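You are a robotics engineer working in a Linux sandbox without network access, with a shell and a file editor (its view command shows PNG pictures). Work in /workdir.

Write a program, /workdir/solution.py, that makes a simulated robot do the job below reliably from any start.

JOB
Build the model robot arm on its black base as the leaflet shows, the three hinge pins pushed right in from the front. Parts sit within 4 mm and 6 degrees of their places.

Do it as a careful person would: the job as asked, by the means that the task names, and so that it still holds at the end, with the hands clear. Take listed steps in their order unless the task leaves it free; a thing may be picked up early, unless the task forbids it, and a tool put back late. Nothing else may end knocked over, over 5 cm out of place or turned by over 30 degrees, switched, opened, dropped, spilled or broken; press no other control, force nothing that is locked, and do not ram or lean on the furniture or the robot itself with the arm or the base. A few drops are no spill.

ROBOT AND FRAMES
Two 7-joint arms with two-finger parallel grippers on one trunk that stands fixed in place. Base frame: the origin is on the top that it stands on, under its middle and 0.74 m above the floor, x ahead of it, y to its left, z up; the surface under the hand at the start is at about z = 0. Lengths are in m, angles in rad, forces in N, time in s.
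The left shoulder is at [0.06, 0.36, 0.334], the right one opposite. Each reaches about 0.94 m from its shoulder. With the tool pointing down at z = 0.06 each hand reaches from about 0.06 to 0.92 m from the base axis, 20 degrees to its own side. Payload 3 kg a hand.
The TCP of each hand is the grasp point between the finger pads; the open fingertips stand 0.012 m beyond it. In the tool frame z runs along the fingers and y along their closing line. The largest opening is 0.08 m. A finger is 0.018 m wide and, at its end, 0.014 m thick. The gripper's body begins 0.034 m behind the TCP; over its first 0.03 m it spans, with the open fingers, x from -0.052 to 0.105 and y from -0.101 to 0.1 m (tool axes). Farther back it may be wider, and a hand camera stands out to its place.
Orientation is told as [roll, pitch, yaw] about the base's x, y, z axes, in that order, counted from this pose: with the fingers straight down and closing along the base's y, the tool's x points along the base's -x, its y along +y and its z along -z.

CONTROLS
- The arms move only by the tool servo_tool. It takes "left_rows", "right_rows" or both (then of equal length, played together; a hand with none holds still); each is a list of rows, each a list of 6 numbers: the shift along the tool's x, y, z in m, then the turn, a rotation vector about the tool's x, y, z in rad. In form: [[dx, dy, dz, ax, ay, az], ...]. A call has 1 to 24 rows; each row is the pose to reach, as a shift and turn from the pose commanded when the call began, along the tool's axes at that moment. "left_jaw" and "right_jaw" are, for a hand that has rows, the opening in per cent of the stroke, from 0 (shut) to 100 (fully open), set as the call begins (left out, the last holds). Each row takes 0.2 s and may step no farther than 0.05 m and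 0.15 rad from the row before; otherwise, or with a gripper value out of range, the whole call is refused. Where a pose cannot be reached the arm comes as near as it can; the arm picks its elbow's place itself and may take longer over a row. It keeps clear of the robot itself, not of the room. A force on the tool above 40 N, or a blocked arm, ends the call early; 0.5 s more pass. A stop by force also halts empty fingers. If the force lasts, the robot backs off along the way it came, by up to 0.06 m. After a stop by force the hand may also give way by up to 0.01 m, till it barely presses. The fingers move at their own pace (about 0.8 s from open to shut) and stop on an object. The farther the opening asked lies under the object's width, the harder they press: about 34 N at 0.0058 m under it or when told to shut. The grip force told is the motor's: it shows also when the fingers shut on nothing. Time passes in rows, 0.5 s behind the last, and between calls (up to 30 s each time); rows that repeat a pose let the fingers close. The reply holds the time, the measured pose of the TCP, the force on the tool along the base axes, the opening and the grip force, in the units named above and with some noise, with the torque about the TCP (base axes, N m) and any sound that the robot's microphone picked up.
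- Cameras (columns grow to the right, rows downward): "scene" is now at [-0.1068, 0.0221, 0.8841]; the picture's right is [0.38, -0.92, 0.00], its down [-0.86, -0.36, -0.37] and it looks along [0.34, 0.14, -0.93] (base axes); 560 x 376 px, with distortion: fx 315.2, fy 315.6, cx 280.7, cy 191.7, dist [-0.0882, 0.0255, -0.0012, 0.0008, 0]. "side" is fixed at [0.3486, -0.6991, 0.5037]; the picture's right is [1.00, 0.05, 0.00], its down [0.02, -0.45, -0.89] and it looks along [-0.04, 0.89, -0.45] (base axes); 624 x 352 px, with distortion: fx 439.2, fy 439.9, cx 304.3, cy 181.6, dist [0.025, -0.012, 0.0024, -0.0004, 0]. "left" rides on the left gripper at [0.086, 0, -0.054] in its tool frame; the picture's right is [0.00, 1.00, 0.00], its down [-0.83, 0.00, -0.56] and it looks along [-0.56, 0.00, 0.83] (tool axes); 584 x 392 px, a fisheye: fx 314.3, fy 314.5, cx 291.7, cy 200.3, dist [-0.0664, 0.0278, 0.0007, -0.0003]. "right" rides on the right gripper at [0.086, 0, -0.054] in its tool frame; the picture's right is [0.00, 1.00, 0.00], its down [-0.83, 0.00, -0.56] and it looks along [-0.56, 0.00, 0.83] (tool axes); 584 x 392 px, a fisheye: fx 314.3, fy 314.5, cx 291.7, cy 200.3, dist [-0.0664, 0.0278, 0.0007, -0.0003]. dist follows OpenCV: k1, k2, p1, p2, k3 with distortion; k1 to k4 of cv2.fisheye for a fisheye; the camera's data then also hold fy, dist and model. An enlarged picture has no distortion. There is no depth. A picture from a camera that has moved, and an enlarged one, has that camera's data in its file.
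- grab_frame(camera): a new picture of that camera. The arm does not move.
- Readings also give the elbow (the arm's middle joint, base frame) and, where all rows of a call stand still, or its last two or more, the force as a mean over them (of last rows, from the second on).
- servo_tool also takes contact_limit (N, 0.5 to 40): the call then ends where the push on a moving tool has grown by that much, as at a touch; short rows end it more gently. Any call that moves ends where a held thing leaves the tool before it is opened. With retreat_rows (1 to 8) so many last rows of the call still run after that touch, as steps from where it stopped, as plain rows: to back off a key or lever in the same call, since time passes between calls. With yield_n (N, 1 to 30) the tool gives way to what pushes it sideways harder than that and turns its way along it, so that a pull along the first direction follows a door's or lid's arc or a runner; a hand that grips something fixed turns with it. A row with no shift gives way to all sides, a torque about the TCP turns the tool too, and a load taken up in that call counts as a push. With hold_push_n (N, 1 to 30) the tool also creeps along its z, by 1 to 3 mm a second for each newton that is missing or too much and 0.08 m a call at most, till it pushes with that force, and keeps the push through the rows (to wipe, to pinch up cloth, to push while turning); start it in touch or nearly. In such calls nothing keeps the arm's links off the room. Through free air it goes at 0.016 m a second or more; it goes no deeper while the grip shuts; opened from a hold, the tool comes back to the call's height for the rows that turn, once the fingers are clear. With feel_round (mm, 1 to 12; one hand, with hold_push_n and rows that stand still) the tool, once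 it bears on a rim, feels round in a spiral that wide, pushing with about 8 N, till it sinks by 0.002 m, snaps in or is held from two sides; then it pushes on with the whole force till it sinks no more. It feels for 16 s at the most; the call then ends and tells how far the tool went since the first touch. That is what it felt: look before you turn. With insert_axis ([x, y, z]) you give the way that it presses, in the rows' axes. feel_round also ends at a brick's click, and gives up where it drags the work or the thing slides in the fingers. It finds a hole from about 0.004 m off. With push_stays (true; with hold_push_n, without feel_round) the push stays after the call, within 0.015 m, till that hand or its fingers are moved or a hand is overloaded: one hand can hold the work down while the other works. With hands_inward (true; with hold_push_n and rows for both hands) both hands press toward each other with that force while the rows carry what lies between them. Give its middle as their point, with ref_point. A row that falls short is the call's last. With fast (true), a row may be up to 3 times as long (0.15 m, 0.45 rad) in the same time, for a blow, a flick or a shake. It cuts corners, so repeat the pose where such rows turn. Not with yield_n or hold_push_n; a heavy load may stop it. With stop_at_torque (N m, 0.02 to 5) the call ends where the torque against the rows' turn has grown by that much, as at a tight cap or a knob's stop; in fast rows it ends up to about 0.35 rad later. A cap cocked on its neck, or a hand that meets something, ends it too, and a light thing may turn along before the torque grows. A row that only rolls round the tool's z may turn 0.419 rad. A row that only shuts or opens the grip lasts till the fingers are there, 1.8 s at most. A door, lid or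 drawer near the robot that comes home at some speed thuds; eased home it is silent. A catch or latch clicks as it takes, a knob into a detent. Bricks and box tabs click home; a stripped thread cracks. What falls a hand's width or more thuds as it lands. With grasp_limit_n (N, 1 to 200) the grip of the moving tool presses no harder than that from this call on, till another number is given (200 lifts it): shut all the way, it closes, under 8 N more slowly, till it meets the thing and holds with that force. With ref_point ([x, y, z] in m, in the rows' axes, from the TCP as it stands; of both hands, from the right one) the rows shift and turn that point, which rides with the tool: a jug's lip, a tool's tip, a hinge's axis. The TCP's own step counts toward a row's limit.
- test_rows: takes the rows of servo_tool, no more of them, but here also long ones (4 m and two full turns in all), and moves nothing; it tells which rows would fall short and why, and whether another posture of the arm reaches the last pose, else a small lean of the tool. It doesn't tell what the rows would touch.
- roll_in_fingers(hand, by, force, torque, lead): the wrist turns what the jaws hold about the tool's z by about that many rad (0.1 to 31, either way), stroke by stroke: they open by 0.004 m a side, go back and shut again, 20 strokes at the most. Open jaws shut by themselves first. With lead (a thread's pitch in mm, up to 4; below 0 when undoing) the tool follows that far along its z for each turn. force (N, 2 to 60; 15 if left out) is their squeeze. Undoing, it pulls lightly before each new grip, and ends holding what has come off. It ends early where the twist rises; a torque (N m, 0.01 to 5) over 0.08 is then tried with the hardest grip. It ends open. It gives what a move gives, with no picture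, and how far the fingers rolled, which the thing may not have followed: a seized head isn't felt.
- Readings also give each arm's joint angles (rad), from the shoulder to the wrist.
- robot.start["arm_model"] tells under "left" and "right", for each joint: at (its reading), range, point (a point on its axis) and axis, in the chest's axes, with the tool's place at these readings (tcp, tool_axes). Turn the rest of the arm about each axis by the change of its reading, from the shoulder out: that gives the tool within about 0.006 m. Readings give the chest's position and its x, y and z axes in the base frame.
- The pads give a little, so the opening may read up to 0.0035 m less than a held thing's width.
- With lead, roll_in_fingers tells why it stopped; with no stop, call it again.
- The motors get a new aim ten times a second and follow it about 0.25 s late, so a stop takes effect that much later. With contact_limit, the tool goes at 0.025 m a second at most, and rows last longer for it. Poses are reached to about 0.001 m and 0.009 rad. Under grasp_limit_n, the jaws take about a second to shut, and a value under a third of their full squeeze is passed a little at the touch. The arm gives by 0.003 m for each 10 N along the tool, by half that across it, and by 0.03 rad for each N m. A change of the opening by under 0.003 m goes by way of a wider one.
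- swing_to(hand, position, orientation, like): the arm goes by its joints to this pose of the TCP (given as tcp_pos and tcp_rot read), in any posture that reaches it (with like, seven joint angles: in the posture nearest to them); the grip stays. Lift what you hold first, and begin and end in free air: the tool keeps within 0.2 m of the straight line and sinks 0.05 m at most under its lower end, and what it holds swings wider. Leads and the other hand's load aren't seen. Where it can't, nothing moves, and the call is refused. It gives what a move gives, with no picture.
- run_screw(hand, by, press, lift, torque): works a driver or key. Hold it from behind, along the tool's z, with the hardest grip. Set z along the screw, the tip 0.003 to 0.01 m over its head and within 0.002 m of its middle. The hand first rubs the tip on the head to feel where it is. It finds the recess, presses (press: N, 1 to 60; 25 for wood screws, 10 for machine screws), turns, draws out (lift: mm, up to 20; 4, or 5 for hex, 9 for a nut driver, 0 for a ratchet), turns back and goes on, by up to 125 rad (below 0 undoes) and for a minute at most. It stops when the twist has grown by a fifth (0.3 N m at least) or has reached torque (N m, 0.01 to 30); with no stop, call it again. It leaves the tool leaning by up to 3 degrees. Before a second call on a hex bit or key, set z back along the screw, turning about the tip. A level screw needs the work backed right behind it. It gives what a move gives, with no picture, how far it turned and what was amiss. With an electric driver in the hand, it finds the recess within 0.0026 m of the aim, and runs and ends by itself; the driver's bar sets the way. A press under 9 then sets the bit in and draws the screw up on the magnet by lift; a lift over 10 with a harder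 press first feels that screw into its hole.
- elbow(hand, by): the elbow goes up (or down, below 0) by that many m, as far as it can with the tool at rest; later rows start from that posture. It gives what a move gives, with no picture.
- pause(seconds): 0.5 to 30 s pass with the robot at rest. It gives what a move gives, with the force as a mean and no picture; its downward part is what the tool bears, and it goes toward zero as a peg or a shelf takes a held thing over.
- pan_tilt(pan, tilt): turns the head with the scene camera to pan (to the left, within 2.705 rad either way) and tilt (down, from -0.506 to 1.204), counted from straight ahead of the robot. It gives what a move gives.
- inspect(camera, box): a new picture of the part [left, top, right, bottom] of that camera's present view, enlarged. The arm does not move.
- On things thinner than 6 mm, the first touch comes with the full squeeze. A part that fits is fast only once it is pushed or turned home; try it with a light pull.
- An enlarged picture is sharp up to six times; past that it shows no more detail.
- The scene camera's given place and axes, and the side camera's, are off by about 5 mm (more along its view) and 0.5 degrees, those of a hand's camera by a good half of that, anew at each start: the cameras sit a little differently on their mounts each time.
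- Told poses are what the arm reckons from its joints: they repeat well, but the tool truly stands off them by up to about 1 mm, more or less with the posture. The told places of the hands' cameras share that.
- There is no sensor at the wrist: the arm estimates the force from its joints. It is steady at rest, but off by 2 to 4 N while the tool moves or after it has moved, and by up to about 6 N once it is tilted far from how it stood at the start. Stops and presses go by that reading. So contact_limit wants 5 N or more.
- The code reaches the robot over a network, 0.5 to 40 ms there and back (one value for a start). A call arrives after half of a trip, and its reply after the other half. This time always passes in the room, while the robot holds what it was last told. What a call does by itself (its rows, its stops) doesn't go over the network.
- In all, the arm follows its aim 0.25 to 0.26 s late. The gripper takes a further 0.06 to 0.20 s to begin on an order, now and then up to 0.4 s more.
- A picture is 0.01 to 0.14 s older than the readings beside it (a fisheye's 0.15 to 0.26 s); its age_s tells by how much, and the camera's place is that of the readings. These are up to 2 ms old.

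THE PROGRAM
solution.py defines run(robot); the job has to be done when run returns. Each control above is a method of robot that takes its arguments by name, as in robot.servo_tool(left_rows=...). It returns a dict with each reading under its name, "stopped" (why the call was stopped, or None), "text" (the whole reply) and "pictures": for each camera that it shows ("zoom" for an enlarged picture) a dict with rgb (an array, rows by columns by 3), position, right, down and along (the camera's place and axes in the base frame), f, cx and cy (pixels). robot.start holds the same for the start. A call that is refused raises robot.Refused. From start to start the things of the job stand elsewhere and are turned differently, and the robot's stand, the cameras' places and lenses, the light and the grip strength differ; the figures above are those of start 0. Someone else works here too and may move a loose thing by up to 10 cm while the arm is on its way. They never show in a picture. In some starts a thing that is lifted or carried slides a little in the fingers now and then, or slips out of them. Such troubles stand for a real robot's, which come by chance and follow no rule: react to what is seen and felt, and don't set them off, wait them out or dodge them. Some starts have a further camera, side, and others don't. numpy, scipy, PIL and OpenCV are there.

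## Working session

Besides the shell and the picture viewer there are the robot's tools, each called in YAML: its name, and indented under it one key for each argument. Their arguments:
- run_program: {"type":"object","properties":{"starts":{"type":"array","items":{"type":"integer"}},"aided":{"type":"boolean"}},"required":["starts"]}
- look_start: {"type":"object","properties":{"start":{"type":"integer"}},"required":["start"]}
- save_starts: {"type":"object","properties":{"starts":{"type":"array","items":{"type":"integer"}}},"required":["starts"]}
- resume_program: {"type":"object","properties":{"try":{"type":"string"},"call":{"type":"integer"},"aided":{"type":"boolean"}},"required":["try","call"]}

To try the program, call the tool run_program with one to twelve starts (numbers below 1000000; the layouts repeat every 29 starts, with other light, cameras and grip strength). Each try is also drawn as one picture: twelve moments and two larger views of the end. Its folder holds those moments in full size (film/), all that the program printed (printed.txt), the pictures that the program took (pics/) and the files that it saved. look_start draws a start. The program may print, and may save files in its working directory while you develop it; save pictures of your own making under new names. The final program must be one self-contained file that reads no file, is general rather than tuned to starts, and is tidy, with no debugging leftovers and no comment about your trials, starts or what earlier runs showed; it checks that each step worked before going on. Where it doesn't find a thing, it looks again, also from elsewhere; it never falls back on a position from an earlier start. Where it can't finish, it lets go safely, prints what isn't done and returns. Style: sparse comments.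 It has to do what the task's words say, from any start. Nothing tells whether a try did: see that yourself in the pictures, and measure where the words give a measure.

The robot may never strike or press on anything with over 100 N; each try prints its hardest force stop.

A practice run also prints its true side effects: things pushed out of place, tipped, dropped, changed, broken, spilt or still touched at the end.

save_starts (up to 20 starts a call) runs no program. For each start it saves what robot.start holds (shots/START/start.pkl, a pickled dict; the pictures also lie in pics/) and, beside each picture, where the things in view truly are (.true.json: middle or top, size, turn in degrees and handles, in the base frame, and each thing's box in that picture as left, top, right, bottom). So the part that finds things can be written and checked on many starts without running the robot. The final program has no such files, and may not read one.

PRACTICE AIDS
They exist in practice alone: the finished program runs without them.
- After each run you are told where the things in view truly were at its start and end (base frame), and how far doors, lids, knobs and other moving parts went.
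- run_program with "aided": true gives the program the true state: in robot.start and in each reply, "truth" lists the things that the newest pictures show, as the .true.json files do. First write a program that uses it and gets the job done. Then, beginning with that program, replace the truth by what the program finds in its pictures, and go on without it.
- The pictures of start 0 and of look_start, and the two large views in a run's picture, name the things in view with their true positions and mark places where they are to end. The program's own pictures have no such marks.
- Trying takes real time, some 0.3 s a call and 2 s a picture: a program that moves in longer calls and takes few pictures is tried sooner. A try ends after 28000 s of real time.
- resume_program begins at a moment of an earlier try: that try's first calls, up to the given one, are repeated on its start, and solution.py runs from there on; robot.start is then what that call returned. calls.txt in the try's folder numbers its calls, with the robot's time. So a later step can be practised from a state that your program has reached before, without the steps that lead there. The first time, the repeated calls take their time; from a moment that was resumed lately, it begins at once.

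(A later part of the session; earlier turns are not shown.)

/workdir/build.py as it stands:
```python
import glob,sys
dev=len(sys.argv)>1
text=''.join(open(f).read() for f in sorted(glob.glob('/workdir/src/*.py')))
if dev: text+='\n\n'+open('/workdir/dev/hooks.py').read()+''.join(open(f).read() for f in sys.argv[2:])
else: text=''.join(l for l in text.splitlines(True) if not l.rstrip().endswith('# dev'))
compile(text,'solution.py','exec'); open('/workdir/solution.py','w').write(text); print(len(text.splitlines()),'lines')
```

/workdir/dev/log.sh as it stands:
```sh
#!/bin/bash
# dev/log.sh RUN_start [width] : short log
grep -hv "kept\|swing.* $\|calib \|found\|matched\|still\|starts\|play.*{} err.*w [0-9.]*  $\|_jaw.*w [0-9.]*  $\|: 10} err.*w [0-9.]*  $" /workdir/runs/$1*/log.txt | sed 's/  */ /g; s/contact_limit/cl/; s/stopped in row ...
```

```bash
cd /workdir; dev/log.sh m3_1 150 | grep "STEP\|MISHAP\|MOCK [^h]\|UNFIT\|PRESS\|survey\|check" | head -60; echo; dev/log.sh m10_2 150 | grep "MISHAP\|MOCK [sdmpl]\|UNFIT\|PRESS\|survey\|aside"
```

```text
 19/0.3 survey 1 3 lacking []
 55/0.9 STEP dial ring | dial ring left fit [ 0.1 0.0 -0.9] [-0.1 0.0 -0.9] skew 0.000 [0.2 0.0 0.0]
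 58/1.0 MOCK fitted dial ring 0 0.000
 58/1.0 check dial ring [(0.98, 584), (0.94, 538)] doubt 0.470 rel [ 0.0 0.1 -0.0 1.1 -1.2 -2.5] wrong [-0.1 0. 0. ]
 58/1.0 STEP turret | turret left fit [-0. -0. -1.] [ 0. -0. -1.] skew 0.000 [0.2 0.0 0.0]
 61/1.0 MOCK fitted turret 0 0.000
 62/1.0 check turret [(0.97, 624), (0.93, 464)] doubt 0.449 rel [ 0.0 -0.0 -0.3 2.6 -0.4 1.0] wrong [ 0.1 -0. 0.3]
 62/1.0 STEP lower arm | lower arm left fit [-0.6 -0.1 -0.7] [-0.7 0.0 -0.6] skew 0.000 [0.2 0.0 0.1]
 65/1.1 MOCK fitted lower arm 0 0.000
 66/1.1 check lower arm [(0.95, 312), (0.97, 550)] doubt 0.916 rel [-0.0 0.0 -0.6 4.2 -0.2 0.5] wrong [-0.2 -0. 0.7]
 66/1.1 STEP shoulder pin | hinge pin left fit [ 0.2 -0.1 -0.9] [ 0.3 0.6 -0.6] skew 0.000 [0.2 0.0 0.1 ]
 69/1.2 MOCK fitted shoulder pin 0.000 0.000
 70/1.2 check shoulder pin [(0.96, 114), (0.99, 558)] doubt 0.872 rel [-0.0 -0.0 0.0 -1.7 0. 2.0] wrong [-0. -0. -0.1]
 70/1.2 STEP elbow housing | elbow housing right fit [-0.1 0.0 -0.9] [-0.1 0.0 -0.9] skew 0.000 [0.2 0.1 0.1]
 73/1.2 MOCK fitted elbow housing 0 0.000
 75/1.3 check elbow housing [(0.91, 571), (0.79, 52)] doubt 3.264 rel [ 4.4 -0.9 -0.7 13.3 55.3 0.2] wrong [1.1 3.5 0.5]
 78/1.3 check elbow housing [(0.68, 878), (0.9, 90)] doubt 1.992 rel [ 0.3 -0.2 -0.3 1.4 -3.8 -0.1] wrong [0.2 0.4 0.4]
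 79/1.3 STEP elbow pin | hinge pin left fit [ 0.3 -0.1 -0.9] [ 0.3 0.4 -0.8] skew 0.000 [0.2 0.0 0.1]
 88/1.5 MOCK fitted elbow pin 0.011 0.000
 89/1.5 check elbow pin [(0.92, 57), (0.93, 615)] doubt 1.493 rel [ -0.4 -10.9 0.1 1.6 0. 6.9] wrong [-0.1 -0.3 -0. ]
 93/1.6 check elbow pin [(0.87, 179), (0.94, 986)] doubt 1.074 rel [ -0.2 -10.9 0.0 -1.1 0. 4.8] wrong [-0.1 -0.2 -0. ]
 93/1.6 PRESS elbow pin 10.945 ('right', array([ 0.47, -0.36, -0.8]), np.float64(0.992211714533195))
 94/1.6 check elbow pin [(0.97, 80), (0.93, 119)] doubt 2.940 rel [ 0.1 0.5 -0.5 -8.9 -0. -8.0] wrong [-0.9 0.1 0.2]
 97/1.6 check elbow pin [(0.94, 177), (0.93, 418)] doubt 1.340 rel [-0.1 0.0 -0.2 -5.3 0. 0.2] wrong [-0. -0. 0.1]
 97/1.6 STEP base motor | axis motor left fit [ 0.1 0.5 -0.8] [-0.0 -0.5 -0.8] skew 0.000 [0.2 0.1 0.0]
 99/1.7 MOCK slid
 99/1.7 MISHAP the axis motor or its seat does not look as it should
101/1.7 survey 2 1 lacking []
101/1.7 STEP base motor | axis motor left fit [-0.3 -0.4 -0.8] [-0.3 -0.4 -0.8] skew 0.000 [0.2 0.1 0.0]
103/1.7 STEP base motor | axis motor left aside [-0. 0.5 -0.8] [-0. 0.5 -0.8] skew 0.000 [0.4 0.3 0.0]
104/1.7 MOCK let go axis motor -0.001
104/1.8 STEP base motor | axis motor right fit [ 0.0 0.5 -0.8] [-0.0 -0.5 -0.8] skew 0.000 [0.2 0.1 0.0]
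107/1.8 MOCK fitted base motor 0 0.000
107/1.8 MOCK pin slid
108/1.8 check base motor [(0.88, 495), (0.92, 467)] doubt 0.472 rel [ 0.0 0. -0.1 0.5 1.7 0. ] wrong [-0. 0.1 0.1]
108/1.8 STEP shelf motor | axis motor right fit [ 0. -0. -1.] [ 0. -0. -1.] skew 0.000 [0.2 0.1 0.2]
110/1.9 MOCK fitted shelf motor 0 0.001
111/1.9 check shelf motor [(0.9, 480), (0.9, 552)] doubt 0.492 rel [ 0.2 0.0 -0.1 -1.9 -1.1 0. ] wrong [0. 0.2 0.1]
111/1.9 STEP top motor | axis motor right fit [ 0. -0.0 -1. ] [ 0. -0. -1.] skew 0.000 [0.2 0.0 0.2]
112/1.9 MOCK slid
113/1.9 STEP top motor | axis motor right fit [ 0.1 0.1 -0.9] [ 0.1 0.1 -0.9] skew 0.000 [0.2 0.0 0.2]
113/1.9 MOCK dropped axis motor [ 0.2 -0.0 0.0]
113/1.9 MISHAP the axis motor has left the fingers
114/1.9 survey 3 1 lacking []
146/2.5 MISHAP no way to fit the top motor
147/2.5 survey 4 1 lacking []
164/2.8 MISHAP no way to fit the top motor
165/2.8 survey 5 1 lacking []
182/3.0 MISHAP no way to fit the top motor
183/3.1 survey 6 1 lacking []
199/3.3 MISHAP no way to fit the top motor
201/3.4 survey 7 1 lacking []
216/3.6 MISHAP no way to fit the top motor
218/3.6 survey 8 1 lacking []
233/3.9 MISHAP no way to fit the top motor
235/3.9 survey 9 1 lacking []
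250/4.2 MISHAP no way to fit the top motor
251/4.2 survey 10 1 lacking []
267/4.5 MISHAP no way to fit the top motor
269/4.5 survey 11 1 lacking []

 20/0.3 survey 1 3 lacking []
 75/1.3 MOCK slid
102/1.7 MOCK slid
```

```bash
cd /workdir && export OMP_NUM_THREADS=1 OPENBLAS_NUM_THREADS=1; python build.py dev && python dev/lint.py | head -3; free -m
```

```text
2603 lines
unused globals ['dev_resume', 'run']
foreign attrs {'cache': 1048, 'process_time': 2554, 'time': 2554, 'as_matrix': 1274, 'as_rotvec': 59, 'vertices': 117, 'equations': 118, 'simplices': 151, 'pan_tilt': 1291, 'inspect': 1311, 'as_euler': 1430, 'ru_maxrss': 2602, 'strftime': 2602, 'neighbors': 125, 'default_rng': 997, 'from_matrix': 1274, 'servo_tool': 1383, 'pause': 1401, 'swing_to': 1432, 'gmtime': 2602, 'test_rows': 1376, 'getrusage': 2602, 'RUSAGE_SELF': 2602, 'at': 1162, 'grab_frame': 1324, 'from_euler': 1357, 'uniform': 999}
unused attrs ['mouths']
               total        used        free      shared  buff/cache   available
Mem:            3984         382        3608          13         224        3602
Swap:              0           0           0
```

run_program:
  starts: [0,3,10,13,14,22]
  aided: true

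```text
start 0: the program ran to its end; ended at 1154 s after 828 calls; force stops 0; side effects: none; picture: runs/029_start0/film.png
truly, at the start (base frame, m): model base middle [0.298, 0.176, 0.032], turned -122.0 degrees; dial ring middle [0.427, 0.341, 0.005], turned -165.0 degrees; turret middle [0.162, 0.505, 0.035], turned 41.0 degrees; lower arm middle [0.27, 0.358, 0.01], turned -86.0 degrees; elbow housing middle [0.286, 0.487, 0.045], turned -56.0 degrees; forearm middle [0.122, -0.168, 0.016], turned 112.0 degrees; wrist housing middle [0.088, 0.131, 0.018], turned 106.0 degrees; hinge pin middle [0.324, -0.006, 0.014], turned -74.0 degrees; hinge pin middle [0.339, -0.055, 0.014], turned -74.0 degrees; hinge pin middle [0.352, -0.102, 0.014], turned -74.0 degrees; axis motor middle [0.333, -0.189, 0.02], turned 30.0 degrees; axis motor middle [0.107, 0.22, 0.02], turned -47.0 degrees; axis motor middle [0.251, -0.043, 0.02], turned 31.0 degrees; tool flange middle [0.413, 0.126, 0.018], turned 53.0 degrees; stylus middle [0.453, -0.227, 0.046], turned -85.0 degrees; leaflet middle [0.621, 0.072, 0.133], turned -82.0 degrees
truly, at the end (base frame, m): model base middle [0.298, 0.176, 0.032], turned -122.0 degrees; dial ring middle [0.295, 0.171, 0.041], turned -121.0 degrees; turret middle [0.295, 0.17, 0.081], turned -122.0 degrees; lower arm middle [0.294, 0.169, 0.127], turned -122.0 degrees; elbow housing middle [0.306, 0.188, 0.186], turned -122.0 degrees; forearm middle [0.269, 0.127, 0.198], turned -122.0 degrees; wrist housing middle [0.239, 0.079, 0.194], turned -122.0 degrees; hinge pin middle [0.29, 0.173, 0.096], turned -121.0 degrees; hinge pin middle [0.29, 0.172, 0.158], turned -122.0 degrees; hinge pin middle [0.245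, 0.099, 0.195], turned -122.0 degrees; axis motor middle [0.321, 0.212, 0.208], turned 169.0 degrees; axis motor middle [0.293, 0.166, 0.241], turned -37.0 degrees; axis motor middle [0.322, 0.214, 0.028], turned 36.0 degrees; tool flange middle [0.229, 0.064, 0.204], turned -71.0 degrees; stylus middle [0.23, 0.064, 0.198], turned -80.0 degrees

start 3: the program ran to its end; ended at 1358 s after 893 calls; force stops 0; side effects: none; picture: runs/029_start3/film.png
truly, at the start (base frame, m): model base middle [0.28, 0.094, 0.032], turned -96.0 degrees; dial ring middle [0.136, 0.09, 0.005], turned -85.0 degrees; turret middle [0.4, 0.101, 0.035], turned -122.0 degrees; lower arm middle [0.335, 0.228, 0.01], turned -77.0 degrees; elbow housing middle [0.172, 0.262, 0.045], turned -117.0 degrees; forearm middle [0.133, -0.065, 0.016], turned -17.0 degrees; wrist housing middle [0.094, -0.173, 0.018], turned 80.0 degrees; hinge pin middle [0.269, -0.158, 0.014], turned -113.0 degrees; hinge pin middle [0.249, -0.205, 0.014], turned -113.0 degrees; hinge pin middle [0.23, -0.25, 0.014], turned -113.0 degrees; axis motor middle [0.421, -0.352, 0.02], turned 125.0 degrees; axis motor middle [0.238, -0.024, 0.02], turned 61.0 degrees; axis motor middle [0.438, -0.068, 0.02], turned -151.0 degrees; tool flange middle [0.482, -0.278, 0.018], turned -179.0 degrees; stylus middle [0.355, -0.297, 0.046], turned -90.0 degrees; leaflet middle [0.586, 0.083, 0.133], turned -88.0 degrees
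truly, at the end (base frame, m): model base middle [0.28, 0.094, 0.032], turned -96.0 degrees; dial ring middle [0.279, 0.088, 0.041], turned -6.0 degrees; turret middle [0.279, 0.088, 0.081], turned 84.0 degrees; lower arm middle [0.279, 0.088, 0.127], turned 84.0 degrees; elbow housing middle [0.282, 0.11, 0.185], turned -96.0 degrees; forearm middle [0.275, 0.04, 0.199], turned -96.0 degrees; wrist housing middle [0.269, -0.016, 0.196], turned -96.0 degrees; hinge pin middle [0.274, 0.089, 0.095], turned -96.0 degrees; hinge pin middle [0.274, 0.088, 0.157], turned 84.0 degrees; hinge pin middle [0.266, 0.004, 0.197], turned -95.0 degrees; axis motor middle [0.285, 0.14, 0.207], turned 19.0 degrees; axis motor middle [0.285, 0.141, 0.028], turned -166.0 degrees; axis motor middle [0.28, 0.087, 0.24], turned -94.0 degrees; tool flange middle [0.268, -0.034, 0.207], turned 36.0 degrees; stylus middle [0.268, -0.034, 0.2], turned -83.0 degrees

start 10: the program ran to its end; ended at 1330 s after 891 calls; force stops 1, the hardest at 40 N; side effects: none; picture: runs/029_start10/film.png
truly, at the start (base frame, m): model base middle [0.332, 0.032, 0.032], turned 177.0 degrees; dial ring middle [0.164, 0.211, 0.005], turned -39.0 degrees; turret middle [0.416, 0.305, 0.035], turned 89.0 degrees; lower arm middle [0.379, 0.191, 0.01], turned -96.0 degrees; elbow housing middle [0.335, 0.312, 0.045], turned -84.0 degrees; forearm middle [0.11, -0.068, 0.016], turned -60.0 degrees; wrist housing middle [0.213, -0.278, 0.018], turned -157.0 degrees; hinge pin middle [0.338, -0.181, 0.014], turned -103.0 degrees; hinge pin middle [0.327, -0.231, 0.014], turned -103.0 degrees; hinge pin middle [0.316, -0.278, 0.014], turned -103.0 degrees; axis motor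 middle [0.298, 0.132, 0.02], turned 76.0 degrees; axis motor middle [0.347, -0.395, 0.02], turned -91.0 degrees; axis motor middle [0.474, -0.171, 0.014], turned -78.0 degrees; tool flange middle [0.211, -0.361, 0.018], turned -104.0 degrees; stylus middle [0.444, -0.354, 0.046], turned -81.0 degrees; leaflet middle [0.585, 0.073, 0.133], turned -89.0 degrees
truly, at the end (base frame, m): model base middle [0.33, 0.029, 0.032], turned 149.0 degrees; dial ring middle [0.325, 0.033, 0.041], turned -30.0 degrees; turret middle [0.325, 0.033, 0.081], turned -31.0 degrees; lower arm middle [0.325, 0.033, 0.127], turned 149.0 degrees; elbow housing middle [0.344, 0.021, 0.185], turned 149.0 degrees; forearm middle [0.284, 0.058, 0.199], turned 149.0 degrees; wrist housing middle [0.236, 0.087, 0.197], turned 149.0 degrees; hinge pin middle [0.328, 0.037, 0.095], turned 149.0 degrees; hinge pin middle [0.327, 0.037, 0.157], turned 148.0 degrees; hinge pin middle [0.256, 0.081, 0.197], turned 148.0 degrees; axis motor middle [0.37, 0.005, 0.028], turned -31.0 degrees; axis motor middle [0.37, 0.005, 0.207], turned 122.0 degrees; axis motor middle [0.325, 0.033, 0.24], turned 42.0 degrees; tool flange middle [0.22, 0.096, 0.208], turned -137.0 degrees; stylus middle [0.221, 0.096, 0.201], turned -70.0 degrees

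start 13: the program ran to its end; ended at 1100 s after 816 calls; force stops 0; side effects: none; picture: runs/029_start13/film.png
truly, at the start (base frame, m): model base middle [0.268, 0.05, 0.032], turned -115.0 degrees; dial ring middle [0.101, -0.021, 0.005], turned -134.0 degrees; turret middle [0.209, 0.281, 0.035], turned 160.0 degrees; lower arm middle [0.276, 0.187, 0.01], turned -113.0 degrees; elbow housing middle [0.352, 0.332, 0.045], turned -102.0 degrees; forearm middle [0.116, -0.165, 0.016], turned -159.0 degrees; wrist housing middle [0.439, -0.248, 0.018], turned -147.0 degrees; hinge pin middle [0.284, -0.128, 0.014], turned -92.0 degrees; hinge pin middle [0.282, -0.178, 0.014], turned -92.0 degrees; hinge pin middle [0.28, -0.228, 0.014], turned -92.0 degrees; axis motor middle [0.1, 0.092, 0.02], turned -91.0 degrees; axis motor middle [0.151, -0.244, 0.02], turned 124.0 degrees; axis motor middle [0.279, -0.304, 0.02], turned -177.0 degrees; tool flange middle [0.208, -0.327, 0.018], turned 77.0 degrees; stylus middle [0.353, -0.343, 0.046], turned -89.0 degrees; leaflet middle [0.566, 0.032, 0.133], turned -93.0 degrees
truly, at the end (base frame, m): model base middle [0.268, 0.05, 0.032], turned -115.0 degrees; dial ring middle [0.265, 0.044, 0.041], turned -113.0 degrees; turret middle [0.265, 0.044, 0.081], turned 66.0 degrees; lower arm middle [0.265, 0.044, 0.127], turned 66.0 degrees; elbow housing middle [0.274, 0.064, 0.186], turned -114.0 degrees; forearm middle [0.245, -0.001, 0.198], turned -114.0 degrees; wrist housing middle [0.222, -0.053, 0.195], turned -114.0 degrees; hinge pin middle [0.26, 0.045, 0.158], turned -114.0 degrees; hinge pin middle [0.261, 0.046, 0.095], turned -115.0 degrees; hinge pin middle [0.225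, -0.032, 0.196], turned -114.0 degrees; axis motor middle [0.287, 0.091, 0.028], turned -81.0 degrees; axis motor middle [0.265, 0.042, 0.24], turned -81.0 degrees; axis motor middle [0.286, 0.09, 0.208], turned -116.0 degrees; tool flange middle [0.215, -0.069, 0.206], turned -170.0 degrees; stylus middle [0.215, -0.069, 0.199], turned -55.0 degrees
Trying again: the right hand did not get through: stopped in row 8 (right hand): the held thing left the tool; the commanded pose is now the measured one

start 14: the program ran to its end; ended at 512 s after 431 calls; force stops 0; side effects: none; picture: runs/029_start14/film.png
truly, at the start (base frame, m): model base middle [0.316, 0.244, 0.032], turned 51.0 degrees; dial ring middle [0.182, 0.373, 0.005], turned 170.0 degrees; turret middle [0.077, 0.499, 0.035], turned 45.0 degrees; lower arm middle [0.305, 0.385, 0.01], turned -71.0 degrees; elbow housing middle [0.368, 0.52, 0.045], turned -122.0 degrees; forearm middle [0.124, 0.235, 0.016], turned 49.0 degrees; wrist housing middle [0.182, -0.167, 0.018], turned -26.0 degrees; hinge pin middle [0.271, 0.002, 0.014], turned -87.0 degrees; hinge pin middle [0.273, -0.049, 0.014], turned -87.0 degrees; hinge pin middle [0.275, -0.098, 0.014], turned -87.0 degrees; axis motor middle [0.194, 0.037, 0.02], turned 158.0 degrees; axis motor middle [0.276, 0.089, 0.02], turned -1.0 degrees; axis motor middle [0.264, -0.199, 0.02], turned 19.0 degrees; tool flange middle [0.166, -0.087, 0.018], turned 15.0 degrees; stylus middle [0.346, -0.14, 0.046], turned -108.0 degrees; leaflet middle [0.57, 0.239, 0.133], turned -92.0 degrees
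truly, at the end (base frame, m): model base middle [0.316, 0.244, 0.032], turned 51.0 degrees; dial ring middle [0.52, -0.36, 0.005], turned -18.0 degrees; turret middle [0.077, 0.499, 0.035], turned 45.0 degrees; lower arm middle [0.52, -0.119, 0.01], turned 0.0 degrees; elbow housing middle [0.368, 0.52, 0.045], turned -122.0 degrees; forearm middle [0.162, 0.272, 0.016], turned 49.0 degrees; wrist housing middle [0.182, -0.167, 0.018], turned -26.0 degrees; hinge pin middle [0.271, 0.002, 0.014], turned -87.0 degrees; hinge pin middle [0.273, -0.049, 0.014], turned -87.0 degrees; hinge pin middle [0.275, -0.098, 0.014], turned -87.0 degrees; axis motor middle [0.194, 0.037, 0.02], turned 158.0 degrees; axis motor middle [0.276, 0.089, 0.02], turned -1.0 degrees; axis motor middle [0.264, -0.199, 0.02], turned 19.0 degrees; tool flange middle [0.166, -0.087, 0.018], turned 15.0 degrees; stylus middle [0.346, -0.14, 0.046], turned -108.0 degrees
Trying again: the forearm is not where it should be
Trying again: the left arm cannot follow its path
Trying again: the right arm cannot follow its path
Trying again: no way to fit the dial ring
Trying again: no way to fit the dial ring
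Trying again: no way to fit the dial ring
Trying again: no way to fit the dial ring
Trying again: no way to fit the dial ring
Trying again: no way to fit the dial ring
Trying again: no way to fit the dial ring
Trying again: no way to fit the dial ring
Trying again: no way to fit the dial ring
Not done: dial ring
Not done: turret
Not done: lower arm
Not done: shoulder pin
Not done: elbow housing
Not done: elbow pin
Not done: base motor
Not done: shelf motor
Not done: top motor
Not done: forearm
Not done: wrist housing
Not done: wrist pin
Not done: tool flange
Not done: stylus

start 22: the program ran to its end; ended at 1616 s after 1268 calls; force stops 0; side effects: none; picture: runs/029_start22/film.png
truly, at the start (base frame, m): model base middle [0.304, -0.029, 0.032], turned -80.0 degrees; dial ring middle [0.35, 0.186, 0.005], turned -55.0 degrees; turret middle [0.173, 0.073, 0.035], turned 148.0 degrees; lower arm middle [0.444, 0.149, 0.01], turned -102.0 degrees; elbow housing middle [0.462, 0.23, 0.02], turned -81.0 degrees; forearm middle [0.13, -0.051, 0.016], turned -4.0 degrees; wrist housing middle [0.303, -0.38, 0.018], turned -107.0 degrees; hinge pin middle [0.298, -0.206, 0.014], turned -120.0 degrees; hinge pin middle [0.272, -0.25, 0.014], turned -120.0 degrees; hinge pin middle [0.248, -0.293, 0.014], turned -120.0 degrees; axis motor middle [0.475, -0.204, 0.02], turned -40.0 degrees; axis motor middle [0.529, -0.36, 0.02], turned 12.0 degrees; axis motor middle [0.397, 0.045, 0.02], turned -104.0 degrees; tool flange middle [0.149, -0.163, 0.018], turned 118.0 degrees; stylus middle [0.417, -0.428, 0.046], turned -90.0 degrees; leaflet middle [0.621, -0.06, 0.133], turned -87.0 degrees
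truly, at the end (base frame, m): model base middle [0.304, -0.029, 0.032], turned -80.0 degrees; dial ring middle [0.305, -0.035, 0.041], turned -80.0 degrees; turret middle [0.305, -0.035, 0.081], turned 100.0 degrees; lower arm middle [0.304, -0.035, 0.127], turned 100.0 degrees; elbow housing middle [0.3, -0.012, 0.185], turned -80.0 degrees; forearm middle [0.313, -0.082, 0.199], turned -80.0 degrees; wrist housing middle [0.323, -0.137, 0.197], turned -79.0 degrees; hinge pin middle [0.299, -0.036, 0.095], turned -80.0 degrees; hinge pin middle [0.299, -0.036, 0.157], turned -80.0 degrees; hinge pin middle [0.249, -0.292, 0.014], turned -120.0 degrees; axis motor middle [0.305, -0.035, 0.24], turned -36.0 degrees; axis motor middle [0.295, 0.017, 0.206], turned 95.0 degrees; axis motor middle [0.295, 0.016, 0.028], turned -80.0 degrees; tool flange middle [0.149, -0.163, 0.018], turned 118.0 degrees; stylus middle [0.417, -0.428, 0.046], turned -90.0 degrees
Trying again: no way for the left arm
Trying again: the left arm cannot follow its path
Trying again: no way for the left arm
Trying again: the left arm cannot follow its path
Trying again: no way for the left arm
Trying again: no way for the left arm
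Trying again: the left arm cannot follow its path
Trying again: the left arm cannot follow its path
Trying again: no way for the left arm
Trying again: the left arm cannot follow its path
Trying again: no way for the left arm
Trying again: the left arm cannot follow its path
Not done: wrist pin
Not done: tool flange
Not done: stylus
```

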